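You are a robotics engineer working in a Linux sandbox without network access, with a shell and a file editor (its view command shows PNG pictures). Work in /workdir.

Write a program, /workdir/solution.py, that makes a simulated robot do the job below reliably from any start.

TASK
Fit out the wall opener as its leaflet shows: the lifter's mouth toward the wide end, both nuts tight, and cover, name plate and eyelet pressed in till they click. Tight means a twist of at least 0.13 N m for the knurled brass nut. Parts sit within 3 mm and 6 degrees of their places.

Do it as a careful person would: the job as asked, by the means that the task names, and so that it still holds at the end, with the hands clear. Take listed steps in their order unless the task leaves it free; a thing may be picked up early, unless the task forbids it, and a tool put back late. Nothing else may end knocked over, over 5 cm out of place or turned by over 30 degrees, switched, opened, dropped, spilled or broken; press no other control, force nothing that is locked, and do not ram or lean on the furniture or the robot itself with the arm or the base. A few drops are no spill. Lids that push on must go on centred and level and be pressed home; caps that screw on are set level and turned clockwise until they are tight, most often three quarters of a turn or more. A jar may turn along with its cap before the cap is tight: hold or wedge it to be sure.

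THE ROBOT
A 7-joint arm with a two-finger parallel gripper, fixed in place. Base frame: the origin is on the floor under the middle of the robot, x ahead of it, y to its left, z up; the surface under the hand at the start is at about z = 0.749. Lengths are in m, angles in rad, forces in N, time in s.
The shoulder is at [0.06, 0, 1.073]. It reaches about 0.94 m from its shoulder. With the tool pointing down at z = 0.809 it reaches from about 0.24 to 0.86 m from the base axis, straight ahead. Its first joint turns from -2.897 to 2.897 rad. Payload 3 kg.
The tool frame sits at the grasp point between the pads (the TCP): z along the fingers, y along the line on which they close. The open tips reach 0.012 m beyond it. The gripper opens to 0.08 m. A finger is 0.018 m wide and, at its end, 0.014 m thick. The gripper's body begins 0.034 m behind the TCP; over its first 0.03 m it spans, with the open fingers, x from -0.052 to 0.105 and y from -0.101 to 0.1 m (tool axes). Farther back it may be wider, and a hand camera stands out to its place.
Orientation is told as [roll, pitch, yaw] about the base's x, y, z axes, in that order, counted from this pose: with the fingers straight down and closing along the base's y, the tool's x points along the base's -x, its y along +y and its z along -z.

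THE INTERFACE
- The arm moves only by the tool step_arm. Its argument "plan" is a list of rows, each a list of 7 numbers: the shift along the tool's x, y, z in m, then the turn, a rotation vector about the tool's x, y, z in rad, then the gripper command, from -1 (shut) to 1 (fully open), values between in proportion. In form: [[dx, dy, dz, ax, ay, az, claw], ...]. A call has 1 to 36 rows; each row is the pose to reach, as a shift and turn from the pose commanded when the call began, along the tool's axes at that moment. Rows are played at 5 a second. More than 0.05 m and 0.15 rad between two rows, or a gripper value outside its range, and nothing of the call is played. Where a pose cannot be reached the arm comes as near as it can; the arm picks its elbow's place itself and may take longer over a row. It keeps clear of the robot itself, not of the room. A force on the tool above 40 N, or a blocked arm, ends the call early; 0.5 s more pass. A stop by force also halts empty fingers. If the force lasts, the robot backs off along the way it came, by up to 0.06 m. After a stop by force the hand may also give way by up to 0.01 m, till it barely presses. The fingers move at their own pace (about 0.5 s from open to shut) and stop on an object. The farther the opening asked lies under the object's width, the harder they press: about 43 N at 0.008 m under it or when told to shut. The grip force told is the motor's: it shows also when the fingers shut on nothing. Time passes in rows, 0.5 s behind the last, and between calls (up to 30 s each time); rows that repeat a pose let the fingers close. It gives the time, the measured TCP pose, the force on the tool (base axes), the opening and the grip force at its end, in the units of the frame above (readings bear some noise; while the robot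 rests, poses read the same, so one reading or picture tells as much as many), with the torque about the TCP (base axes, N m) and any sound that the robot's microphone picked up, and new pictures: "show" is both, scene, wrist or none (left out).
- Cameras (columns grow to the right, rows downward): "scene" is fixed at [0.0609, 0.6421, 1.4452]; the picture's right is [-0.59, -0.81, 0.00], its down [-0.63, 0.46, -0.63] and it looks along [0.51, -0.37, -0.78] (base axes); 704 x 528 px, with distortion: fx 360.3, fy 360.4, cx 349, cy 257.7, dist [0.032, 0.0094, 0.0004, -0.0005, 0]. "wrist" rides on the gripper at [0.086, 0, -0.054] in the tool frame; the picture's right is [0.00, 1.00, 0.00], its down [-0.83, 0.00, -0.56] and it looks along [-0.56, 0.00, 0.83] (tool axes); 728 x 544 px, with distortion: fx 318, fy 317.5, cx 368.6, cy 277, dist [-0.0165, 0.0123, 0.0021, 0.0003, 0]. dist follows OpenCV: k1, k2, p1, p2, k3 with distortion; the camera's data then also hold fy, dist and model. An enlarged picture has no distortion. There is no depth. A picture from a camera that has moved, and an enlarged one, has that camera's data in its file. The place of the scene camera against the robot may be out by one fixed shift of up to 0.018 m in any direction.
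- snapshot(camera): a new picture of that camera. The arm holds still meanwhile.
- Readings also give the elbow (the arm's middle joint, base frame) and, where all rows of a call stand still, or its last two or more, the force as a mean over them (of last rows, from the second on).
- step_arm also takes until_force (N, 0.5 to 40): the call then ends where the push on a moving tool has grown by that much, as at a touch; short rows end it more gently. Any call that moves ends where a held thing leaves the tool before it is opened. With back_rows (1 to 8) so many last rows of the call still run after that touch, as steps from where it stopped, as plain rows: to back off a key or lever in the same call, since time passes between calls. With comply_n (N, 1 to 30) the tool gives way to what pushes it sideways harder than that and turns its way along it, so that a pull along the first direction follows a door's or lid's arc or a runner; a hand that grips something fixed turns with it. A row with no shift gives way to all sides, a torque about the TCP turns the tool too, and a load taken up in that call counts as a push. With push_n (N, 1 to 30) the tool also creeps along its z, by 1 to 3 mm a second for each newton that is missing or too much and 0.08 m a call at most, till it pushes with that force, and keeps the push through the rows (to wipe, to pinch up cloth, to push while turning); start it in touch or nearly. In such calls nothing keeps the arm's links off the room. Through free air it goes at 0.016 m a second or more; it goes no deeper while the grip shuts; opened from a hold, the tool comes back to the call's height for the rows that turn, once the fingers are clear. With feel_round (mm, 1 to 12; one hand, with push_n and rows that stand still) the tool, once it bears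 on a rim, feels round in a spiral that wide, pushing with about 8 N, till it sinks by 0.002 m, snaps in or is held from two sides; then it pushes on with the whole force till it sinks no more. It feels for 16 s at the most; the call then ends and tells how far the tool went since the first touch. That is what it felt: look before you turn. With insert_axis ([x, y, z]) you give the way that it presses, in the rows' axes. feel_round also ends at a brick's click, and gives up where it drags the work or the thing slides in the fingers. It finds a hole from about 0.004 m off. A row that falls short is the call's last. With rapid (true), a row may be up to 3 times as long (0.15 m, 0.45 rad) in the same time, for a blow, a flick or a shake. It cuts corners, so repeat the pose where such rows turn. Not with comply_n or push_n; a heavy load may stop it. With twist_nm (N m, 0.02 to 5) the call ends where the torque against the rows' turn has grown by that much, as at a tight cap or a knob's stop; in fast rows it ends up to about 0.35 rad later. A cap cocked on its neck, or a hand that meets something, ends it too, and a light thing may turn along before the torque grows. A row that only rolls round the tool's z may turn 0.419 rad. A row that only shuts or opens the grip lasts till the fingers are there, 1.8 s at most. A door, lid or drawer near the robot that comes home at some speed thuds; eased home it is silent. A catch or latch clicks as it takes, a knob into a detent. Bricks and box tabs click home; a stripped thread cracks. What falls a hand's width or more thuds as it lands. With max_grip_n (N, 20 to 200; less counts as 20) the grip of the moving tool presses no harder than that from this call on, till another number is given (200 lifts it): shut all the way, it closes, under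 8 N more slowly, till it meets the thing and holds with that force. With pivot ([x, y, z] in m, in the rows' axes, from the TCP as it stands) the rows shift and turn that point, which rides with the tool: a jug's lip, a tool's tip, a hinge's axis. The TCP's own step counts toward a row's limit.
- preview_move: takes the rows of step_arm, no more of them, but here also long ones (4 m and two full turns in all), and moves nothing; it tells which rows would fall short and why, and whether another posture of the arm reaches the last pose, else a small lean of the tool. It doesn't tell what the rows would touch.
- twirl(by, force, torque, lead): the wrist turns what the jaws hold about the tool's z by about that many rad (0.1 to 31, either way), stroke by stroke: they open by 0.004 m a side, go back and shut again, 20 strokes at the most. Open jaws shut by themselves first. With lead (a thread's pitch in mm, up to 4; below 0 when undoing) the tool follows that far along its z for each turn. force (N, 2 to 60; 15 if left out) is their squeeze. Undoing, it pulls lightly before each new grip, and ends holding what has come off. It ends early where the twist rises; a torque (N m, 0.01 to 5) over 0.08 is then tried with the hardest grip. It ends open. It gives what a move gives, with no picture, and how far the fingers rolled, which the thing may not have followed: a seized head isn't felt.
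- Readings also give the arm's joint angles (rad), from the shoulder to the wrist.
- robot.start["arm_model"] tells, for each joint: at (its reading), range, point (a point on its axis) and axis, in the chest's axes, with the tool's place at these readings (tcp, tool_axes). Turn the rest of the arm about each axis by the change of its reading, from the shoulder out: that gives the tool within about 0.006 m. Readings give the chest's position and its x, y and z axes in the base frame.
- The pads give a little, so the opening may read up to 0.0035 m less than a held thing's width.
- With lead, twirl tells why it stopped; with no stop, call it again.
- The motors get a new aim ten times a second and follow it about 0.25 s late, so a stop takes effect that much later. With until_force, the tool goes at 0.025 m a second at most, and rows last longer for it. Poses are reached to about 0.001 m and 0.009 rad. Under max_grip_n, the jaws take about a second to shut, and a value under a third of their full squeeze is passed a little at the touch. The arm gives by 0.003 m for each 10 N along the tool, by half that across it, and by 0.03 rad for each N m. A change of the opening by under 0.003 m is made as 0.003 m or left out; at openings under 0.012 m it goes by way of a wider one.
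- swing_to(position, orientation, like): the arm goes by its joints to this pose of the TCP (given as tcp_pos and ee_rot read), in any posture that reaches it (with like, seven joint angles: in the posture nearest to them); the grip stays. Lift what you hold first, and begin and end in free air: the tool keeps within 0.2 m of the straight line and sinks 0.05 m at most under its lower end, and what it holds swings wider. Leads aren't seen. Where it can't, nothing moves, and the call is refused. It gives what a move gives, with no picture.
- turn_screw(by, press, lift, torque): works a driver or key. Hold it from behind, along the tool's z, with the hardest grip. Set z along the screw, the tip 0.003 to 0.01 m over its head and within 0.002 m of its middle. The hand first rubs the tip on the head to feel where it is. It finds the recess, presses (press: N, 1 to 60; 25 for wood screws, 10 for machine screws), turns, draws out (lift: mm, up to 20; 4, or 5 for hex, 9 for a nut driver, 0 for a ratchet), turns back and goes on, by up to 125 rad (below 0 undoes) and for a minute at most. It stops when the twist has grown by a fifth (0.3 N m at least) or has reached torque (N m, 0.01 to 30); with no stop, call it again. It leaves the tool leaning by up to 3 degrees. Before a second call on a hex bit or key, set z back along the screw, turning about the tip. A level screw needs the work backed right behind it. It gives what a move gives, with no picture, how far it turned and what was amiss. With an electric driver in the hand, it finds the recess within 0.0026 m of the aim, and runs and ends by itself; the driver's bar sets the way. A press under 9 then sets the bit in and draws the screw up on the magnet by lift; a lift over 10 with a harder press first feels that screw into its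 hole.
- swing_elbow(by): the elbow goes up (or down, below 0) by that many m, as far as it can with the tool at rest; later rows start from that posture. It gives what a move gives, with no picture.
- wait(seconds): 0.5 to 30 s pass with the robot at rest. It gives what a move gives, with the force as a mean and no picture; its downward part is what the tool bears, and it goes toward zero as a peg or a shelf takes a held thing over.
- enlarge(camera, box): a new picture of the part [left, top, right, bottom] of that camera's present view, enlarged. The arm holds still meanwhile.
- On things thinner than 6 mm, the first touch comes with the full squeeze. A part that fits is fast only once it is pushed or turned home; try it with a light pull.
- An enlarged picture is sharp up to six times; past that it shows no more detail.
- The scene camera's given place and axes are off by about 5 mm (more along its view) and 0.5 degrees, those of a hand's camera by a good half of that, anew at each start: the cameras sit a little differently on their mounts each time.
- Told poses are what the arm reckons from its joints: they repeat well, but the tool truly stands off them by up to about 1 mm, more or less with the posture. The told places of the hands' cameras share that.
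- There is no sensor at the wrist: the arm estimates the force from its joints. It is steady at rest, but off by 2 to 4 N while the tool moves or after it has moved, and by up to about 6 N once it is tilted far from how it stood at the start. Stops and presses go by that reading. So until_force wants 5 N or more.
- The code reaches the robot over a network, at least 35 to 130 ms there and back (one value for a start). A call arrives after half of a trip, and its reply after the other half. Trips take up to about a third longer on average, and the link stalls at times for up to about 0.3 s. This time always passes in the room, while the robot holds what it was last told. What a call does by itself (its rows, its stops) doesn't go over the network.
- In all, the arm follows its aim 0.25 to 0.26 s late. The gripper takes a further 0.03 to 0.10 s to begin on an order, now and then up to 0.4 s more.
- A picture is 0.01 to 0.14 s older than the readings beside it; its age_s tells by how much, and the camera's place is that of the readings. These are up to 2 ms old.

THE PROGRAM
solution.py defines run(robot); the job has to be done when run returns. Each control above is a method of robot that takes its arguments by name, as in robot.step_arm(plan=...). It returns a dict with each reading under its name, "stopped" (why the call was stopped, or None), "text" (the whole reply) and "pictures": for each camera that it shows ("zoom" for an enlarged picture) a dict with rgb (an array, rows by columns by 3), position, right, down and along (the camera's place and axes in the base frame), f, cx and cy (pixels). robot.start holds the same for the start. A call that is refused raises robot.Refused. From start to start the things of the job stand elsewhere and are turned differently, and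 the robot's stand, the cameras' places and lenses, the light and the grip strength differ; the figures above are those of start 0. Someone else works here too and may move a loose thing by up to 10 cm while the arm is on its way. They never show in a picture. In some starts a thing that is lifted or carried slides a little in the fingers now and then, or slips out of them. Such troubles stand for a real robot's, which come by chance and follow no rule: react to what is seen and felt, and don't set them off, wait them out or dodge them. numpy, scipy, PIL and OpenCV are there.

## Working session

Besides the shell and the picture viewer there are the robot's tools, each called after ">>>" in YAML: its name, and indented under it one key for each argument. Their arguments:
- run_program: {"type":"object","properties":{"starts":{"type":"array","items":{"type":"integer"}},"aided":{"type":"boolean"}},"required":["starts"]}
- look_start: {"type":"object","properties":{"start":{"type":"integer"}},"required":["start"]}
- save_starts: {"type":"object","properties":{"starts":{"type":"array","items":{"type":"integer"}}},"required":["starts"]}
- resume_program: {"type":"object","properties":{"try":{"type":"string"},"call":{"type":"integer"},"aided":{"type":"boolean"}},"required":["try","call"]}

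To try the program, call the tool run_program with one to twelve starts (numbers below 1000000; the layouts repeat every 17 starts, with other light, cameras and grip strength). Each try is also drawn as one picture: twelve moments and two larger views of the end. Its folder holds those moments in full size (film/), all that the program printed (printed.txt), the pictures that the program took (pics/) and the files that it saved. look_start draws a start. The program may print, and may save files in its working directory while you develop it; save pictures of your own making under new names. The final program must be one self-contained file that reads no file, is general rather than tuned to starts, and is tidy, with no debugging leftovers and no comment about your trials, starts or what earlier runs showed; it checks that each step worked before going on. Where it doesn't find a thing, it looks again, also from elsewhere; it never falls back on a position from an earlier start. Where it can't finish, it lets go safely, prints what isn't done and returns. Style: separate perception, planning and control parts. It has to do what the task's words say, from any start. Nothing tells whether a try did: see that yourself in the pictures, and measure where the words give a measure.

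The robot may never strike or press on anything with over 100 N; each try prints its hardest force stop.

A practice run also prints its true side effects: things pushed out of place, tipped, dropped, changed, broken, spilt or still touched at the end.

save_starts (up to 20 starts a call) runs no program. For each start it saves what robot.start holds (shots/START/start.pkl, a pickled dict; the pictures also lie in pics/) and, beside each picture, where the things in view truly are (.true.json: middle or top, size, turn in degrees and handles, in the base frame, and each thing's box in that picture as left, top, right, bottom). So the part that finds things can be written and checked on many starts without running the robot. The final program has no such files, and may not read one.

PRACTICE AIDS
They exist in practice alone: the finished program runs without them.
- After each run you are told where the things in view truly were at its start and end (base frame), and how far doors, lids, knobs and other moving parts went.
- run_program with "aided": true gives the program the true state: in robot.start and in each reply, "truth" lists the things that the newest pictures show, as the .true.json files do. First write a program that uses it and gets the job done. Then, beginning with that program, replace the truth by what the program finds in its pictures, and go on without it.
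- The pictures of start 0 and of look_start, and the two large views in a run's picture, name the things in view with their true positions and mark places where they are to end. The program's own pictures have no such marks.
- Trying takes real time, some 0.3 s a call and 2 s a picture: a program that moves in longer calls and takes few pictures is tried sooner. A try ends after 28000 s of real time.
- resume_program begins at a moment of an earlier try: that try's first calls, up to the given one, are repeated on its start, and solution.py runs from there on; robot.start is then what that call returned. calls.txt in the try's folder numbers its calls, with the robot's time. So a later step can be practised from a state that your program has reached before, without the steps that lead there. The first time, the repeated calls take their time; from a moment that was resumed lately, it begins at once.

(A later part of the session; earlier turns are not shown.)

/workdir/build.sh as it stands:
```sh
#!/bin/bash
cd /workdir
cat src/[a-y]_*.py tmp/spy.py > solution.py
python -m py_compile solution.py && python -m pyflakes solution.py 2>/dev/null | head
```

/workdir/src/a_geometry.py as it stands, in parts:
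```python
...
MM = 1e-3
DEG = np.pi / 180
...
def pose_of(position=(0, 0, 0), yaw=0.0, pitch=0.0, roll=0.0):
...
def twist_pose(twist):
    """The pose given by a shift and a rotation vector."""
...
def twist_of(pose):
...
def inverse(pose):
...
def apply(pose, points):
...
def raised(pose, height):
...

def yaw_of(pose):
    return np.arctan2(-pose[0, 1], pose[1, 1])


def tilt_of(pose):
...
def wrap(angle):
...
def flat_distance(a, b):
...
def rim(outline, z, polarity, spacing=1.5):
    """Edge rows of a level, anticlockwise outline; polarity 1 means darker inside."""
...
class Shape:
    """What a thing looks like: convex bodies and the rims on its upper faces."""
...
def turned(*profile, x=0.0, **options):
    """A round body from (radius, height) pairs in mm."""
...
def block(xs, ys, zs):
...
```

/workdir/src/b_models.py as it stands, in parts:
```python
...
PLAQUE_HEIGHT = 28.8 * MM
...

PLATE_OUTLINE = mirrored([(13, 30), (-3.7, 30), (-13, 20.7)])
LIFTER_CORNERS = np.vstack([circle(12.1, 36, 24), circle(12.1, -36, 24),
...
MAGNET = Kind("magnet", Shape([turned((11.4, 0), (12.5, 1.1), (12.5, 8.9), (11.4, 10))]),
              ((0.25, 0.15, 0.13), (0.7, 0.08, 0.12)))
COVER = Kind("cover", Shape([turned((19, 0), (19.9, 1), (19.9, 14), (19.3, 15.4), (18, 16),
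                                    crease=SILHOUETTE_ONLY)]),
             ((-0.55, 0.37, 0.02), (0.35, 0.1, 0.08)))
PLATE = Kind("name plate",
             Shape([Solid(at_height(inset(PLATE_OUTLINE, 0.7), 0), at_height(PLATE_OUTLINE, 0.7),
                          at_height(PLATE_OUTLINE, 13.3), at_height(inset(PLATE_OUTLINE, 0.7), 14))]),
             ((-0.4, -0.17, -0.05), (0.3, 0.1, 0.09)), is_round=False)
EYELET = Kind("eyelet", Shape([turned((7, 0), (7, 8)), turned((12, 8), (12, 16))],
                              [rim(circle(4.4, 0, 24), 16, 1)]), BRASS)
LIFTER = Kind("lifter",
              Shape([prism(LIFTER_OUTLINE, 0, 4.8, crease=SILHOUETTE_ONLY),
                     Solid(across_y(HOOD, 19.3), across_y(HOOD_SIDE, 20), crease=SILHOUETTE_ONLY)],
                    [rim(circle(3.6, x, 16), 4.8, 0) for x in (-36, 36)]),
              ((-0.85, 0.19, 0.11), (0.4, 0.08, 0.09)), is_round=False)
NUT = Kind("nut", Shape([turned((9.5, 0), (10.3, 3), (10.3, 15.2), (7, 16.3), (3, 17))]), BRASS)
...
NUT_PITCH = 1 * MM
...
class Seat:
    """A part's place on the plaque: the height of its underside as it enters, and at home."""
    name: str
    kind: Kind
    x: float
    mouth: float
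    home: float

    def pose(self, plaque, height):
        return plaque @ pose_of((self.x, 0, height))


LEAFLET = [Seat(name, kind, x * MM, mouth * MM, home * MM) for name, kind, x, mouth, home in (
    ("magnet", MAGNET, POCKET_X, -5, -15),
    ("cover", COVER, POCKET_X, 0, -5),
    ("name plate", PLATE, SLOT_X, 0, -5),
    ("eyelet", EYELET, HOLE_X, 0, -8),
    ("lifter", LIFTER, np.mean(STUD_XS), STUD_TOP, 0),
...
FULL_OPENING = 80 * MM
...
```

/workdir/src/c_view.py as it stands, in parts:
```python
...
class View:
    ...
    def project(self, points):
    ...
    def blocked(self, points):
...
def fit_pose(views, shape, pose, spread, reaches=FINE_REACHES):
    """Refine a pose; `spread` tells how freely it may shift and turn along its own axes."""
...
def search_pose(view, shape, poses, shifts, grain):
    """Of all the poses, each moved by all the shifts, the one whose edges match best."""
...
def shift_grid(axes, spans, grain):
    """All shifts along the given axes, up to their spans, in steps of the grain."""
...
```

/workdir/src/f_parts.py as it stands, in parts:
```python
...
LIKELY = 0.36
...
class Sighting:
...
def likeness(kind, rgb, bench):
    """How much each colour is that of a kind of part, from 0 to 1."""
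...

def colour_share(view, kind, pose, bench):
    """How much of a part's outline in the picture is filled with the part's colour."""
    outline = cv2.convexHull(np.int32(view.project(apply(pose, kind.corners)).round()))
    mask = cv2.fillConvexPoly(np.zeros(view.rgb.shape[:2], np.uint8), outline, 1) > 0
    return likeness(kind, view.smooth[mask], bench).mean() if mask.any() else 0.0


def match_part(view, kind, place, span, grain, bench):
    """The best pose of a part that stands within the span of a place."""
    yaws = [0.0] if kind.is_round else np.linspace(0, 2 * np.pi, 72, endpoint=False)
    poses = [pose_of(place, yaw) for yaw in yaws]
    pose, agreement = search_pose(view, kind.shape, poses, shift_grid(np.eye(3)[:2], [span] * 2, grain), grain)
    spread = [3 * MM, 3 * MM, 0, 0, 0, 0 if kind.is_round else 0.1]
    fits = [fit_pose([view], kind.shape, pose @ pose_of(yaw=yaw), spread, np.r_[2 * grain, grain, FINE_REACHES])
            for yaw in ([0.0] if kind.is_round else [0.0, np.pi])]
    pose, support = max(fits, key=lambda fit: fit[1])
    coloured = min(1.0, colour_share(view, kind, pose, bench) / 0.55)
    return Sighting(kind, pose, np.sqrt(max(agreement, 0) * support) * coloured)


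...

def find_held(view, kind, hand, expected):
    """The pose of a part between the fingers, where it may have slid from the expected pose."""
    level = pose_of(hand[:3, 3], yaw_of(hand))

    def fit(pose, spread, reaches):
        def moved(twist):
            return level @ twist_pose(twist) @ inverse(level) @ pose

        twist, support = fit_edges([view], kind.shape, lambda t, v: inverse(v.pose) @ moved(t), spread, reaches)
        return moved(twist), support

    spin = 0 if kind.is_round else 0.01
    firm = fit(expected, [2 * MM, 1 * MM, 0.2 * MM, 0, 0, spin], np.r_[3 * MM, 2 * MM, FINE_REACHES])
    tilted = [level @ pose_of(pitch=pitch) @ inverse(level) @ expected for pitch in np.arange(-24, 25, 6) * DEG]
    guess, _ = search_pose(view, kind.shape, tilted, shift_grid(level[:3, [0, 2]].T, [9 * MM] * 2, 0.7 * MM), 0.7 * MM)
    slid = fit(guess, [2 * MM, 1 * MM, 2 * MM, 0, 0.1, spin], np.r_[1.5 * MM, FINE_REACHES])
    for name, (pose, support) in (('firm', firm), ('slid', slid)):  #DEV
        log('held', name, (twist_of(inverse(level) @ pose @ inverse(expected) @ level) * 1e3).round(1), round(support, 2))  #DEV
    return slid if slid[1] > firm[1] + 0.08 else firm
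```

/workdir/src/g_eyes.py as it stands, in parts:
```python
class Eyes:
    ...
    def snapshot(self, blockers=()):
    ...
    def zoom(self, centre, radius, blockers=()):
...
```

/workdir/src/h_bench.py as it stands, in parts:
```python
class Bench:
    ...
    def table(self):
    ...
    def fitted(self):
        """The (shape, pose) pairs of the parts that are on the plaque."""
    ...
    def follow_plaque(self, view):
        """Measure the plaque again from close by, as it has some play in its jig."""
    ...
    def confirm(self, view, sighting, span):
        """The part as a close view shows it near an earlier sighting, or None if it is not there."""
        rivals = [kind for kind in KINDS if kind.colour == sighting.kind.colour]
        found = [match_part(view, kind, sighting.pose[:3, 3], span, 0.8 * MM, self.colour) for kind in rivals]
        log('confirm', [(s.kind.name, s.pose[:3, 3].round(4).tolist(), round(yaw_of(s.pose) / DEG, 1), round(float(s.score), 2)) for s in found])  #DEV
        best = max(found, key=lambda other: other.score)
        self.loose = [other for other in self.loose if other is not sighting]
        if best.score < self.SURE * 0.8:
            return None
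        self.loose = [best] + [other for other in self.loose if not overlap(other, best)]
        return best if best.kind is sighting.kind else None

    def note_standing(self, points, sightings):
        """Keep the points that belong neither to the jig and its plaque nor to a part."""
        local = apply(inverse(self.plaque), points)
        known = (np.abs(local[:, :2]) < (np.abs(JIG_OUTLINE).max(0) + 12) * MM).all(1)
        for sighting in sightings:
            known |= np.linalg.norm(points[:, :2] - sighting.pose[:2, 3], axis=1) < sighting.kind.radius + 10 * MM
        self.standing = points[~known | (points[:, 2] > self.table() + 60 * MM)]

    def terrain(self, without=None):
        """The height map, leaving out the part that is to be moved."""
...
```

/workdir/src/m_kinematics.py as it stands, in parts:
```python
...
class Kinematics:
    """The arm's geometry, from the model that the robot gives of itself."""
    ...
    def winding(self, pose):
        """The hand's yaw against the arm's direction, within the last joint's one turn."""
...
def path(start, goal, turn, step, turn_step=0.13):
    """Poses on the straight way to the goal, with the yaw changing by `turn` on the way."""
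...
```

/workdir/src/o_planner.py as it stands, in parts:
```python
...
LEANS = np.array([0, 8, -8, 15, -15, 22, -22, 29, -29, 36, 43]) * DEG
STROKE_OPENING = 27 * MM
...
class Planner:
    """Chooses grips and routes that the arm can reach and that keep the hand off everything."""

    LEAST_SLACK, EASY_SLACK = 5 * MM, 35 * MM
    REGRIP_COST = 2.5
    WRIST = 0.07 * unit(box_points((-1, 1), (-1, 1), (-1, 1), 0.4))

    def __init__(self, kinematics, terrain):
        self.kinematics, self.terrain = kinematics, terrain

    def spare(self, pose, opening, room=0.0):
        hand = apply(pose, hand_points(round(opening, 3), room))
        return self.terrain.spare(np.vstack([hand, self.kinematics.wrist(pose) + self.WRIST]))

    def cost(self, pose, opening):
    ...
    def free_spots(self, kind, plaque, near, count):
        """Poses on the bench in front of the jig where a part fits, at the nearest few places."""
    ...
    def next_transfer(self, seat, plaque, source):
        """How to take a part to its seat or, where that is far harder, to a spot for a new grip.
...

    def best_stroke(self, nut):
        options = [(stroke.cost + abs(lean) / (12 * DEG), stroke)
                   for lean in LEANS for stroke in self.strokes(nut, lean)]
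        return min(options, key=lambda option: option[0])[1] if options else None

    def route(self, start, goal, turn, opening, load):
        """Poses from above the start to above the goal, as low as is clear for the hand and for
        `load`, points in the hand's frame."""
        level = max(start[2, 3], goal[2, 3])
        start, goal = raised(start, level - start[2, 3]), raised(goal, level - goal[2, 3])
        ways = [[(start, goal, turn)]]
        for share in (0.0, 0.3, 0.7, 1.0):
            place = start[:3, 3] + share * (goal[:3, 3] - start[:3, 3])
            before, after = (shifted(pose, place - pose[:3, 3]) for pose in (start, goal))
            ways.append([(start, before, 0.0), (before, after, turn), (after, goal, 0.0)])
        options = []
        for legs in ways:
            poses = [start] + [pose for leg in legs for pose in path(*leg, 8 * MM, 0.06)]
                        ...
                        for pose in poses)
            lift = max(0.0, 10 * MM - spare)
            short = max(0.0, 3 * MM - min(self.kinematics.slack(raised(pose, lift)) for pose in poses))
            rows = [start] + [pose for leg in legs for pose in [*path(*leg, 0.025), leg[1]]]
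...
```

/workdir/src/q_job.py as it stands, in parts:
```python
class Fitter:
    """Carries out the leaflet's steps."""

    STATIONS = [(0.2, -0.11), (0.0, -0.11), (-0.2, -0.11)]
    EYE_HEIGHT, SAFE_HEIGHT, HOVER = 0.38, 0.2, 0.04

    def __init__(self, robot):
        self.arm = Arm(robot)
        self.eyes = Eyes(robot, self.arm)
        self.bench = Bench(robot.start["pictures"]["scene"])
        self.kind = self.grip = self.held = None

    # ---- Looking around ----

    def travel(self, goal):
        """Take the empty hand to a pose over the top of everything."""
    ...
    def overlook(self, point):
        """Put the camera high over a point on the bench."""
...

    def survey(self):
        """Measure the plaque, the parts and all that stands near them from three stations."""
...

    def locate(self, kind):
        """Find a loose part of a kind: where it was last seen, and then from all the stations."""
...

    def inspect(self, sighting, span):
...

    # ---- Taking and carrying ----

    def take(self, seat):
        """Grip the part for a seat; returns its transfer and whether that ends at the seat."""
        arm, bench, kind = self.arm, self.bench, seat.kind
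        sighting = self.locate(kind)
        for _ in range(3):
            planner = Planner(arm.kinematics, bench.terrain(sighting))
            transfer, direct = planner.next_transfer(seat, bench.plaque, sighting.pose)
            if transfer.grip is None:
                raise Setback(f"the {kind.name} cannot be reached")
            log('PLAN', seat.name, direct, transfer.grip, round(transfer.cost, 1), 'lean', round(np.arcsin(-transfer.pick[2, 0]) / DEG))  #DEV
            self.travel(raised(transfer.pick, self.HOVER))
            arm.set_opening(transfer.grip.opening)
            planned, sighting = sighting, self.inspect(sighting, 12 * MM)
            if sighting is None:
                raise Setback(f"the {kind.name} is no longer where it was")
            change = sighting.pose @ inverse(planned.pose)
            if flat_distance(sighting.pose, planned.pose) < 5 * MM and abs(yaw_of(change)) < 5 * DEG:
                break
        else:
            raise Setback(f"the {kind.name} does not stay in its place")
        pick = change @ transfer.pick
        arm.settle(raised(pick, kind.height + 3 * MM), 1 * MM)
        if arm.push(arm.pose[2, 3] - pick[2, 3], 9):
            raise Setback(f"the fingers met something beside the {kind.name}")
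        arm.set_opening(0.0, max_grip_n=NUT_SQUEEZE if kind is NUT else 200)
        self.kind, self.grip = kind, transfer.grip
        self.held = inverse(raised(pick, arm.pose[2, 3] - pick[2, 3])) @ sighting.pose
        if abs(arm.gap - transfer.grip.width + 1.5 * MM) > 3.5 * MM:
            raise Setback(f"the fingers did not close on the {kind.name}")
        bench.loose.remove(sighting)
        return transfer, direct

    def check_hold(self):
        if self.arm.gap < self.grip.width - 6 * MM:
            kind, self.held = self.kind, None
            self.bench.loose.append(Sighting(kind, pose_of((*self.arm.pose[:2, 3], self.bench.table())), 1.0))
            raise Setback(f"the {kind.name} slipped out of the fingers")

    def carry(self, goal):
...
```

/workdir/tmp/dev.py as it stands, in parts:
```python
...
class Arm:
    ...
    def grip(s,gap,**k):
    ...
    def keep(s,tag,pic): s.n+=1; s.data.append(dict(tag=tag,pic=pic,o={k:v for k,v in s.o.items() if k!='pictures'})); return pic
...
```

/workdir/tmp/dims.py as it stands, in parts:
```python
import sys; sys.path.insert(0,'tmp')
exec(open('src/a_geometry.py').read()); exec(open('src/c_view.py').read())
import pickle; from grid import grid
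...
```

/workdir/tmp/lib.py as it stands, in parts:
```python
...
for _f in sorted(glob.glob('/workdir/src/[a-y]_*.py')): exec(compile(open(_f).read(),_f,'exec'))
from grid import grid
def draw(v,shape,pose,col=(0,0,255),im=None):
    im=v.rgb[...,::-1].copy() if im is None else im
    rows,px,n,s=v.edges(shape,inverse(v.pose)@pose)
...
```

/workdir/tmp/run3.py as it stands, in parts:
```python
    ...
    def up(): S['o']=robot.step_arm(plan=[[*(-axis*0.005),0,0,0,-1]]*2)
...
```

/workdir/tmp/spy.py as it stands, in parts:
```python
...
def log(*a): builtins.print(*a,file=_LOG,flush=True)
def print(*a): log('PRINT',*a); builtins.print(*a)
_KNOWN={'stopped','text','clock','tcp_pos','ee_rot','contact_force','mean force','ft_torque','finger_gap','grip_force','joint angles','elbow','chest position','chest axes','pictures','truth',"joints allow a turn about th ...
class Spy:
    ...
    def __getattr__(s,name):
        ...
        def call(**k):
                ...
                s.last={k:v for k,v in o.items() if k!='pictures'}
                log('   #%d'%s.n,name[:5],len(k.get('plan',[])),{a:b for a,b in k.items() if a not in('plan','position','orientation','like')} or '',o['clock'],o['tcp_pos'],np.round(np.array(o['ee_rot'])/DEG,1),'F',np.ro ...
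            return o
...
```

View /workdir/tmp/a.png

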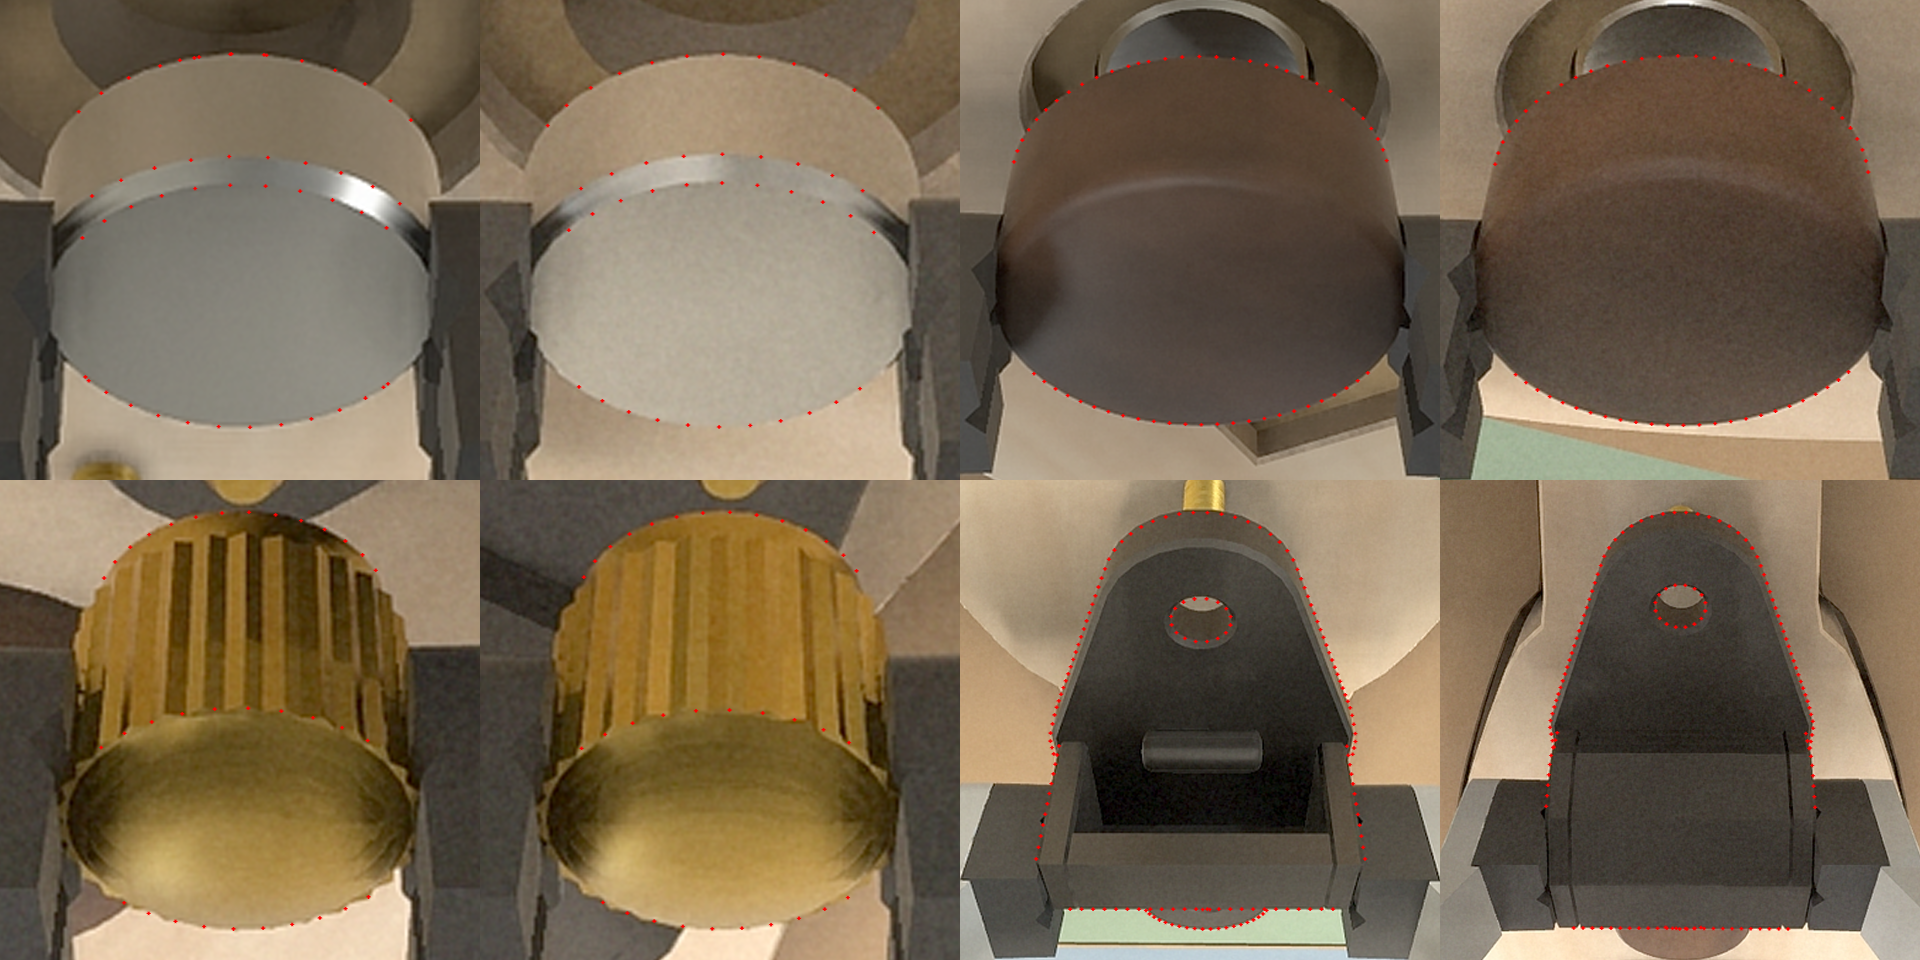

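```bash
cd /workdir && python - <<'EOF'
import re
def sub(path, old, new, count=1):
    s=open(path).read(); assert old in s,(path,old[:60]); open(path,'w').write(s.replace(old,new,count))

# geometry
sub('src/a_geometry.py','''def yaw_of(pose):''','''def turned_about(axis, angle, pose):
    """The pose turned about the z of another pose."""
    return axis @ pose_of(yaw=angle) @ inverse(axis) @ pose


def yaw_of(pose):''')

# models
sub('src/b_models.py','''    """A part's place on the plaque: the height of its underside as it enters, and at home."""
    name: str
    kind: Kind
    x: float
    mouth: float
    home: float
''','''    """A part's place on the plaque: the height of its underside as it enters, and at home."""
    name: str
    kind: Kind
    x: float
    mouth: float
    home: float

    @property
    def clicks(self):
        return self.kind in (COVER, PLATE, EYELET)
''')
sub('src/b_models.py','''PLATE_OUTLINE =''','''SLAB = Shape([block((-140, 140), (-72, 72), (-20, -0.8))])

PLATE_OUTLINE =''')

# parts
sub('src/f_parts.py','''def colour_share(view, kind, pose, bench):
    """How much of a part's outline in the picture is filled with the part's colour."""
    outline = cv2.convexHull(np.int32(view.project(apply(pose, kind.corners)).round()))
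    mask = cv2.fillConvexPoly(np.zeros(view.rgb.shape[:2], np.uint8), outline, 1) > 0
    return likeness(kind, view.smooth[mask], bench).mean() if mask.any() else 0.0
''','''def colour_match(view, kind, pose, bench):
    """How well what is in sight of a part's outline is filled with its colour, from 0 to 1."""
    corners = apply(pose, kind.corners)
    corners = corners[~view.blocked(corners)]
    if len(corners) < 3:
        return 0.0
    outline = cv2.convexHull(np.int32(view.project(corners).round()))
    mask = cv2.fillConvexPoly(np.zeros(view.rgb.shape[:2], np.uint8), outline, 1) > 0
    return min(1.0, likeness(kind, view.smooth[mask], bench).mean() / 0.55) if mask.any() else 0.0
''')
sub('src/f_parts.py','''    coloured = min(1.0, colour_share(view, kind, pose, bench) / 0.55)
    return Sighting(kind, pose, np.sqrt(max(agreement, 0) * support) * coloured)
''','''    return Sighting(kind, pose, np.sqrt(max(agreement, 0) * support) * colour_match(view, kind, pose, bench))
''')
sub('src/f_parts.py','''def find_held(''','''def find_seated(view, seat, plaque, bench):
    """The best pose of a part that is somewhere between the mouth of its seat and home."""
    kind, grain = seat.kind, 0.7 * MM
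    view.blockers.append((SLAB, raised(plaque, min(seat.mouth, 0))))
    poses = [seat.pose(plaque, height) for height in np.arange(seat.home, seat.mouth + 2 * MM, grain)]
    pose, agreement = search_pose(view, kind.shape, poses, shift_grid(np.eye(3)[:2], [grain] * 2, grain), grain)
    spread = [0.2 * MM, 0.2 * MM, 2 * MM, 0.03, 0.03, 0 if kind.is_round else 0.01]
    pose, support = fit_pose([view], kind.shape, pose, spread)
    log('seated', (twist_of(inverse(seat.pose(plaque, seat.home)) @ pose) * 1e3).round(1), round(agreement, 2), round(support, 2), round(colour_match(view, kind, pose, bench), 2))  #DEV
    return Sighting(kind, pose, np.sqrt(max(agreement, 0) * support) * colour_match(view, kind, pose, bench))


def find_held(''')
sub('src/f_parts.py','''    return slid if slid[1] > firm[1] + 0.08 else firm''','''    keep('held', kind=kind.name, expected=expected, firm=firm, slid=slid)  #DEV
    return slid if slid[1] > firm[1] + 0.08 else firm''')
sub('src/h_bench.py','''        best = max(found, key=lambda other: other.score)
''','''        best = max(found, key=lambda other: other.score)
        keep('confirm', kind=best.kind.name, pose=best.pose, score=best.score, plaque=self.plaque)  #DEV
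''')
sub('src/h_bench.py','''    def note_standing(''','''    def find_at(self, view, seat):
        """The pose of the part in a seat, as a close view shows it, or None if the seat is empty."""
        view.blockers.append((seat.kind.shape, seat.pose(self.plaque, seat.home)))
        self.follow_plaque(view)
        view.blockers.pop()
        sighting = find_seated(view, seat, self.plaque, self.colour)
        keep('seated', seat=seat.name, pose=sighting.pose, score=sighting.score, plaque=self.plaque)  #DEV
        return sighting.pose if sighting.score > LIKELY else None

    def height(self, pose):
        """How high a pose is over the plaque's top."""
        return pose[2, 3] - self.plaque[2, 3]

    def is_home(self, seat, pose):
        return self.height(pose) < seat.home + 1.8 * MM and tilt_of(pose) < 4 * DEG

    def note_standing(''')

# planner
sub('src/o_planner.py','''    def best_stroke(self, nut):''','''    def free_turn(self, hand, nut):
        """How far the hand can turn clockwise about a nut and then open."""
        poses = {angle: turned_about(nut, -angle, hand) for angle in np.arange(0, 72, 4) * DEG}
        return max([0.0] + [angle for angle, pose in poses.items() if self.allows(pose, STROKE_OPENING)])

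    def allows(self, hand, opening):
        return np.isfinite(self.cost(hand, opening)) and self.kinematics.posture(hand) is not None

    def easiest(self, hands, opening):
        """Of (cost, hand pose) pairs, the pose that is the easiest to take up, or None."""
        ranked = sorted(((cost + self.cost(hand, opening) + 0.1 * abs(self.kinematics.winding(hand) - 1), hand)
                         for cost, hand in hands), key=lambda option: option[0])
        return next((hand for _, hand in ranked if self.allows(hand, opening)), None)

    def fingertips_on(self, seat, plaque):
        """The hand pose with the shut fingers' tips on top of a seated part, or None."""
        top = seat.pose(plaque, max(seat.home + seat.kind.height, 2 * MM))
        top = top @ pose_of((5 * MM if seat.kind is LIFTER else 0, 0, 0))
        return self.easiest([(abs(lean) / (12 * DEG), top @ pose_of(yaw=yaw, pitch=lean)
                              @ pose_of((-np.sign(lean) * TIP_HALF_WIDTH, 0, TIP_LENGTH)))
                             for yaw in np.arange(0, 360, 15) * DEG for lean in LEANS], 0.0)

    def parking(self, kind, plaque, hand, held, opening):
        """A hand pose near `hand` that stands the held part on the bench, or None."""
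        yaws = np.arange(0, 360, 20) * DEG if kind.is_round else [0.0]
        hands = [spot @ pose_of(yaw=yaw) @ inverse(held)
                 for spot in self.free_spots(kind, plaque, hand, 4) for yaw in yaws]
        return self.easiest([(abs(self.kinematics.winding(other) - self.kinematics.winding(hand)), other)
                             for other in hands], opening)

    def best_stroke(self, nut):''')
sub('src/o_planner.py','lift = max(0.0, 10 * MM - spare)','lift = max(0.0, self.HEADROOM - spare)')
sub('src/o_planner.py','''    REGRIP_COST = 2.5
''','''    REGRIP_COST = 2.5
    HEADROOM = 12 * MM
''')
EOF
cat > src/p_arm.py <<'EOF'


# ======================================================================================
# Control
# ======================================================================================

class Setback(Exception):
    """A step did not work as planned, and may be tried again."""


class Arm:
    """Moves the hand through poses in the base frame and keeps its latest reading."""

    MOST_ROWS = 36

    def __init__(self, robot):
        self.robot = robot
        self.kinematics = Kinematics(robot.start)
        self.clicks = 0
        self.note(robot.start)
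        self.aim, self.opening = self.pose, self.gap

    def note(self, reading):
        roll, pitch, yaw = reading["ee_rot"]
        self.pose = pose_of(reading["tcp_pos"], yaw, pitch, roll)
        self.last_joint = reading["joint angles"][6]
        self.gap, self.squeeze = reading["finger_gap"], reading["grip_force"]
        self.clicks += any(sound in str(reading.get("heard")) for sound in ("snap", "click"))
        self.stopped = reading.get("stopped") or next((key for key in reading if "out of reach" in key), "")

    def play(self, poses, openings=None, **options):
        """Go through the poses; tells whether the last one was reached without a stop."""
        openings = openings or [self.opening] * len(poses)
        rows = list(zip(poses, np.clip(2 * np.array(openings) / FULL_OPENING - 1, -1, 1).tolist()))
        self.opening = openings[-1]
        for first in range(0, len(rows), self.MOST_ROWS):
            batch = rows[first:first + self.MOST_ROWS]
            origin = inverse(self.aim @ TOOL_IN_HAND)
            plan = [[*twist_of(origin @ pose @ TOOL_IN_HAND).tolist(), claw] for pose, claw in batch]
            try:
                self.note(self.robot.step_arm(plan=plan, **options))
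            except self.robot.Refused as refusal:
                raise Setback(f"a move was refused: {refusal}") from refusal
            self.aim = self.pose if self.stopped else batch[-1][0]
            if self.stopped:
                return False
        return True

    def turn_to(self, goal):
        return self.kinematics.turn(self.pose, self.last_joint, goal)

    def move(self, goal, step=0.03):
        """Go straight to a pose through free air, making up for half of the arm's present miss."""
        self.aim = self.aim @ twist_pose(twist_of(inverse(self.aim) @ self.pose) / 2)
        return self.play(path(self.aim, goal, self.turn_to(goal), step) + [goal])

    def rise(self, height, step=0.02, **options):
        """Go straight up, or down if the height is below zero."""
        start, goal = self.aim, raised(self.aim, height)
        reached = self.play(path(start, goal, 0.0, step) + [goal], **options)
        if not reached:
            self.aim = raised(start, self.pose[2, 3] - start[2, 3])
        return reached

    def push(self, depth, force):
        """Go down by the depth at most; tells whether something pushed back with this force."""
        return not self.rise(-depth, 2 * MM, until_force=force)

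    def feel_round(self, force):
        """Bear down and feel round for a hole; tells whether one was felt."""
        down = -(self.aim @ TOOL_IN_HAND)[2, :3]
        self.play([self.aim] * 3, push_n=force, feel_round=3, insert_axis=down.tolist())
        self.aim = self.pose
        return "sank" in self.stopped

    def turn_about(self, axis, angle, **options):
        """Turn clockwise about a nut's axis and sink with its thread; returns how far it turned."""
        start = self.aim
        angles = np.linspace(0, angle, int(angle / 0.14) + 2)[1:]
        self.play([raised(turned_about(axis, -turn, start), -NUT_PITCH * turn / (2 * np.pi))
                   for turn in angles], **options)
        return wrap(yaw_of(start) - yaw_of(self.aim))

    def regrip(self, goal, axis, opening):
        """Open, turn back about a nut's axis to the goal and shut again."""
        angle = wrap(yaw_of(goal) - yaw_of(self.aim))
        back = [turned_about(axis, -turn, goal) for turn in np.linspace(angle, 0, int(abs(angle) / 0.14) + 2)]
        return self.play([self.aim] + back + [goal] * 2, [opening] * (len(back) + 1) + [0.0] * 2)

    def relax(self):
        """Stop bearing down on what is under the hand."""
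        if self.pose[2, 3] - self.aim[2, 3] > 1 * MM:
            self.rise(self.pose[2, 3] - self.aim[2, 3])

    def set_opening(self, opening):
        self.play([self.aim] * 2, [opening] * 2)

    def swing(self, goal):
        """Go by the joints to a pose in free air, ending with the elbow up."""
        posture = self.kinematics.posture(goal, swivel=True)
        if posture is None:
            return False
        try:
            self.note(self.robot.swing_to(
                position=goal[:3, 3].tolist(), like=posture.tolist(),
                orientation=Rotation.from_matrix(goal[:3, :3]).as_euler("xyz").tolist()))
        except self.robot.Refused:
            return False
        self.aim = self.pose if self.stopped else goal
        return not self.stopped
EOF
python - <<'EOF'
s=open('/workdir/src/q_job.py').read()
head=s[:s.index('    # ---- Taking and carrying ----')]
head=head.replace('''        self.kind = self.grip = self.held = None
''','''        self.kind = self.grip = self.held = None

    def planner(self, without=None):
        return Planner(self.arm.kinematics, self.bench.terrain(without))
''').replace('''    EYE_HEIGHT, SAFE_HEIGHT, HOVER = 0.38, 0.2, 0.04
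''','''    EYE_HEIGHT, SAFE_HEIGHT, HOVER = 0.38, 0.2, 0.04
    TOUCH, PRESSES = 7, (18, 32)
    ATTEMPTS = 7
''')
tail='''    # ---- Taking and carrying ----

    def take(self, seat):
        """Grip the part for a seat; returns its transfer and whether that ends at the seat."""
        arm, bench, kind = self.arm, self.bench, seat.kind
        sighting = self.locate(kind)
        for _ in range(3):
            transfer, direct = self.planner(sighting).next_transfer(seat, bench.plaque, sighting.pose)
            if transfer.grip is None:
                raise Setback(f"the {kind.name} cannot be reached")
            log('PLAN', seat.name, direct, transfer.grip, round(transfer.cost, 1), 'lean', round(np.arcsin(-transfer.pick[2, 0]) / DEG))  #DEV
            self.travel(raised(transfer.pick, self.HOVER))
            arm.set_opening(transfer.grip.opening)
            planned, sighting = sighting, self.inspect(sighting, 12 * MM)
            if sighting is None:
                raise Setback(f"the {kind.name} is no longer where it was")
            change = sighting.pose @ inverse(planned.pose)
            if flat_distance(sighting.pose, planned.pose) < 5 * MM and abs(yaw_of(change)) < 5 * DEG:
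                self.grasp(sighting, transfer.grip, change @ transfer.pick)
                return transfer, direct
        raise Setback(f"the {kind.name} does not stay in its place")

    def grasp(self, sighting, grip, pick):
        arm, kind = self.arm, sighting.kind
        arm.move(raised(pick, kind.height + 3 * MM), 0.01)
        if arm.push(kind.height + 3 * MM, 9):
            raise Setback(f"the fingers met something beside the {kind.name}")
        arm.set_opening(0.0)
        if abs(arm.gap - grip.width + 1.5 * MM) > 3.5 * MM:
            arm.set_opening(grip.opening)
            raise Setback(f"the fingers did not close on the {kind.name}")
        self.kind, self.grip = kind, grip
        self.held = inverse(raised(pick, arm.pose[2, 3] - pick[2, 3])) @ sighting.pose
        self.bench.loose.remove(sighting)

    def check_hold(self):
        if self.arm.gap < self.grip.width - 6 * MM:
            self.held = None
            self.bench.loose.append(Sighting(self.kind, pose_of((*self.arm.pose[:2, 3], self.bench.table())), 1.0))
            raise Setback(f"the {self.kind.name} slipped out of the fingers")

    def held_height(self):
        """How high the held part's underside is over the plaque's top."""
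        return self.bench.height(self.arm.pose @ self.held)

    def carry(self, goal):
        """Lift the held part as little as will do and take it to the hand pose `goal`."""
        arm = self.arm
        load = apply(self.held, np.vstack([solid.points for solid in self.kind.shape.solids]))
        route = self.planner().route(arm.aim, goal, arm.turn_to(goal), self.grip.width, load)
        arrived = arm.play(path(arm.aim, route[0], 0.0, 0.015) + route + path(route[-1], goal, 0.0, 0.015) + [goal])
        self.check_hold()
        if not arrived:
            raise Setback(f"the arm was stopped while it carried the {self.kind.name}")

    def let_go(self, opening):
        self.arm.relax()
        self.arm.set_opening(opening)
        self.held = None
        self.arm.rise(self.HOVER)

    def set_down(self, drop):
        """Lower the held part by `drop` at most, till it stands, and leave it there."""
        self.arm.push(drop, 6)
        self.check_hold()
        self.bench.loose.append(Sighting(self.kind, pose_of((*(self.arm.pose @ self.held)[:2, 3], self.bench.table()), yaw_of(self.arm.pose @ self.held)), 1.0))
        self.let_go(self.grip.opening)

    def park(self, place):
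        """Stand the held part on the bench at the hand pose `place`."""
        self.carry(raised(place, 12 * MM))
        self.set_down(14 * MM)

    def free_hand(self):
        """Put down whatever is held, on a free spot if one can be reached, and lift the hand clear."""
        arm, bench = self.arm, self.bench
        with contextlib.suppress(Setback):
            if self.held is not None:
                place = self.planner().parking(self.kind, bench.plaque, arm.pose, self.held, self.grip.opening)
                if place is not None:
                    self.park(place)
        with contextlib.suppress(Setback):
            if self.held is not None:
                self.set_down(self.held_height() + PLAQUE_HEIGHT + 2 * MM)
            arm.rise(self.HOVER)

    # ---- Seating ----

    def line_up(self, seat):
        """Bring the held part to hover over its seat, by pictures that show both."""
        arm, bench, kind = self.arm, self.bench, seat.kind
        hover = max(seat.mouth, 0) + Planner.HEADROOM
        for _ in range(5):
            part = arm.pose @ self.held
            view = self.eyes.zoom(apply(part, (0, 0, -6 * MM)), max(55 * MM, kind.radius + 15 * MM), bench.fitted())
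            part, support = find_held(view, kind, arm.pose, part)
            view.blockers.append((kind.shape, part))
            if support < 0.25 or not bench.follow_plaque(view):
                raise Setback(f"the {kind.name} and its seat cannot be made out")
            self.held = inverse(arm.pose) @ part
            goal = seat.pose(bench.plaque, hover)
            goal = (pose_of(goal[:3, 3], yaw_of(part)) if kind.is_round else goal) @ inverse(self.held)
            miss = twist_of(inverse(goal) @ arm.pose)
            near = np.linalg.norm(miss[:3]) < 3.5 * MM and np.abs(miss[3:]).max() < 3 * DEG
            if not near and not self.planner().allows(raised(goal, seat.mouth - hover), self.grip.width):
                raise Setback(f"the {kind.name} has slid too far in the fingers")
            arm.move(goal, 0.01)
            self.check_hold()
            if near:
                return
        raise Setback(f"the {kind.name} does not stay put in the fingers")

    def enter(self, seat):
        """Lower the held part into its seat, feeling round for the way in where it meets the rim."""
        arm, kind = self.arm, seat.kind
        end = seat.mouth - 1.5 * MM if kind is MAGNET else seat.home - 4 * MM
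        inside = seat.mouth + (2 if kind is MAGNET else -3) * MM
        for _ in range(3):
            self.line_up(seat)
            clicks = arm.clicks
            arm.push(self.held_height() - end, self.TOUCH)
            log('depth', round(self.held_height() * 1e3, 1), arm.clicks - clicks)  #DEV
            at_rim = inside < self.held_height() < seat.mouth + 2.5 * MM
            felt = at_rim and arm.clicks == clicks and kind is not MAGNET and arm.feel_round(9)
            log('felt', felt, round(self.held_height() * 1e3, 1), arm.clicks - clicks) if at_rim else 0  #DEV
            self.check_hold()
            if felt or arm.clicks > clicks or self.held_height() < inside:
                return
            arm.rise(max(seat.mouth, 0) + Planner.HEADROOM - self.held_height(), 0.01)
            self.check_hold()
        raise Setback(f"the {seat.name} did not go into its seat")

    def press(self, clicks):
        """Press down, harder each time, till more than so many clicks have been heard."""
        for force in self.PRESSES:
            if self.arm.clicks == clicks:
                self.arm.push(22 * MM, force)
                log('pressed', force, round(self.arm.pose[2, 3] * 1e3, 1), self.arm.clicks - clicks)  #DEV

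    def place(self, seat):
        """Fetch a seat's part, by way of a new grip where that is needed, and put it in."""
        arm = self.arm
        for _ in range(3):
            transfer, direct = self.take(seat)
            if direct:
                break
            self.park(transfer.place)
        else:
            raise Setback(f"no grip was found that can seat the {seat.name}")
        hover = max(seat.mouth, 0) + Planner.HEADROOM
        self.carry(raised(transfer.place, hover - self.bench.height(transfer.place @ self.held)))
        clicks = arm.clicks
        self.enter(seat)
        if seat.clicks:
            self.press(clicks)
        elif seat.kind is LIFTER:
            arm.push(max(0.0, self.held_height()) + 6 * MM, 12)
        elif seat.kind is NUT:
            axis = arm.aim @ self.held
            axis = pose_of(axis[:3, 3])
            arm.turn_about(axis, self.planner().free_turn(arm.aim, axis))
        self.let_go(STROKE_OPENING if seat.kind is NUT else self.grip.opening)

    # ---- Checking and finishing ----

    def examine(self, seat):
        """The pose of the part in the seat under the hand, or None if the seat is empty."""
        bench, kind = self.bench, seat.kind
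        middle = seat.pose(bench.plaque, seat.home + kind.height / 2)[:3, 3]
        return bench.find_at(self.eyes.zoom(middle, max(60 * MM, kind.radius + 25 * MM), bench.fitted()), seat)

    def hover_over(self, hand, opening):
        """Take the empty hand to hover over a planned pose."""
        if hand is None:
            raise Setback("the hand cannot get at the seat")
        self.travel(raised(hand, self.HOVER))
        self.arm.set_opening(opening)

    def poke(self, seat):
        """Press the part in a seat down with the tips of the shut fingers."""
        arm = self.arm
        self.hover_over(self.planner().fingertips_on(seat, self.bench.plaque), 0.0)
        arm.push(self.HOVER + 4 * MM, self.TOUCH)
        if seat.clicks:
            self.press(arm.clicks)
        else:
            arm.feel_round(9)
        arm.rise(self.HOVER)
        arm.set_opening(2 * seat.kind.inner_radius + 20 * MM)

    def tighten(self, seat):
        """Turn the nut on a stud down, stroke by stroke, till its twist stops the hand."""
        arm, bench = self.arm, self.bench
        planned = seat.pose(bench.plaque, seat.home)
        stroke = self.planner().best_stroke(planned)
        self.hover_over(stroke and stroke.start, STROKE_OPENING)
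        nut = self.examine(seat)
        if nut is None:
            raise Setback(f"the {seat.name} is not on its stud")
        axis = seat.pose(bench.plaque, seat.home)
        start = axis @ inverse(planned) @ stroke.start
        left = np.clip(bench.height(nut) - seat.home, 0, 7 * MM)
        arm.move(raised(start, left + 16 * MM), 0.01)
        if arm.push(16 * MM, 9):
            raise Setback(f"the fingers met something beside the {seat.name}")
        stops, record = 0, []
        while stops < 3 and left > -3 * NUT_PITCH:
            if not arm.regrip(raised(start, max(left, 0.0)), axis, STROKE_OPENING) or arm.gap < 15 * MM:
                break
            twist = float(np.clip(0.007 * arm.squeeze, 0.16, 0.25))
            angle = arm.turn_about(axis, stroke.angle, twist_nm=twist)
            left -= NUT_PITCH * angle / (2 * np.pi)
            stops = stops + 1 if "torque" in arm.stopped and left < 1.5 * MM else 0
            record.append(f"{angle / DEG:.0f}{'*' if arm.stopped else ''}")  #DEV
        log('strokes', round(twist, 2), round(left * 1e3, 2), ' '.join(record))  #DEV
        if stops == 3:
            for _ in range(2):
                arm.regrip(start, axis, STROKE_OPENING)
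                arm.turn_about(axis, stroke.angle, twist_nm=0.35)
        self.let_go(STROKE_OPENING)
        if stops < 3:
            raise Setback(f"the {seat.name} did not come tight")

    def fit(self, seat, tried):
        """One attempt at a step of the leaflet, going on from what earlier attempts have left."""
        arm, bench = self.arm, self.bench
        clicks, part = arm.clicks, None
        if tried:
            self.hover_over(self.planner().fingertips_on(seat, bench.plaque), FULL_OPENING)
            part = self.examine(seat)
        if part is None:
            self.place(seat)
            part = self.examine(seat)
        if seat.clicks and arm.clicks > clicks:
            return
        if part is None:
            raise Setback(f"the {seat.name} is not in its seat")
        if seat.kind is NUT:
            self.tighten(seat)
        elif seat.clicks or not bench.is_home(seat, part):
            self.poke(seat)
        else:
            return
        part = self.examine(seat)
        if arm.clicks == clicks and (part is None or not bench.is_home(seat, part)):
            raise Setback(f"the {seat.name} is not all the way home")

    def persist(self, step, *arguments):
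        """Try a step till it works, freeing the hand after each setback; tells whether it did."""
        for tried in range(self.ATTEMPTS):
            try:
                step(*arguments, tried)
                return True
            except Setback as setback:
                print(f"Setback: {setback}.")
                self.free_hand()
        return False


def run(robot):
    fitter = Fitter(robot)
    if fitter.persist(fitter.survey):
        for seat in LEAFLET:
            if not fitter.persist(fitter.fit, seat):
                break
            fitter.bench.seated.append(seat)
    with contextlib.suppress(Setback):
        fitter.overlook(fitter.bench.plaque[:3, 3])
        fitter.eyes.snapshot()  #DEV
    left = [seat.name for seat in LEAFLET if seat not in fitter.bench.seated]
    print(f"Not done: {', '.join(left)}." if left else "The wall opener is fitted out.")
'''
head=head.replace("def survey(self):","def survey(self, tried):")
open('/workdir/src/q_job.py','w').write(head+tail)
s=open('/workdir/src/a_geometry.py').read()
open('/workdir/src/a_geometry.py','w').write('import contextlib\n'+s)
s=open('/workdir/tmp/spy.py').read()
s=s.replace("def print(*a)","def keep(tag,**k): SPY.data[-1].setdefault('kept',{})[tag]=k\ndef print(*a)").replace("(o['stopped'] or '')[:70]","(o['stopped'] or '')[:90]")
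open('/workdir/tmp/spy.py','w').write(s)
s=open('/workdir/tmp/lib.py').read()
s=s.replace("from grid import grid","from grid import grid\ndef keep(*a,**k): pass\ndef log(*a): pass")
open('/workdir/tmp/lib.py','w').write(s)
EOF
./build.sh
```

```text
(no output)
```

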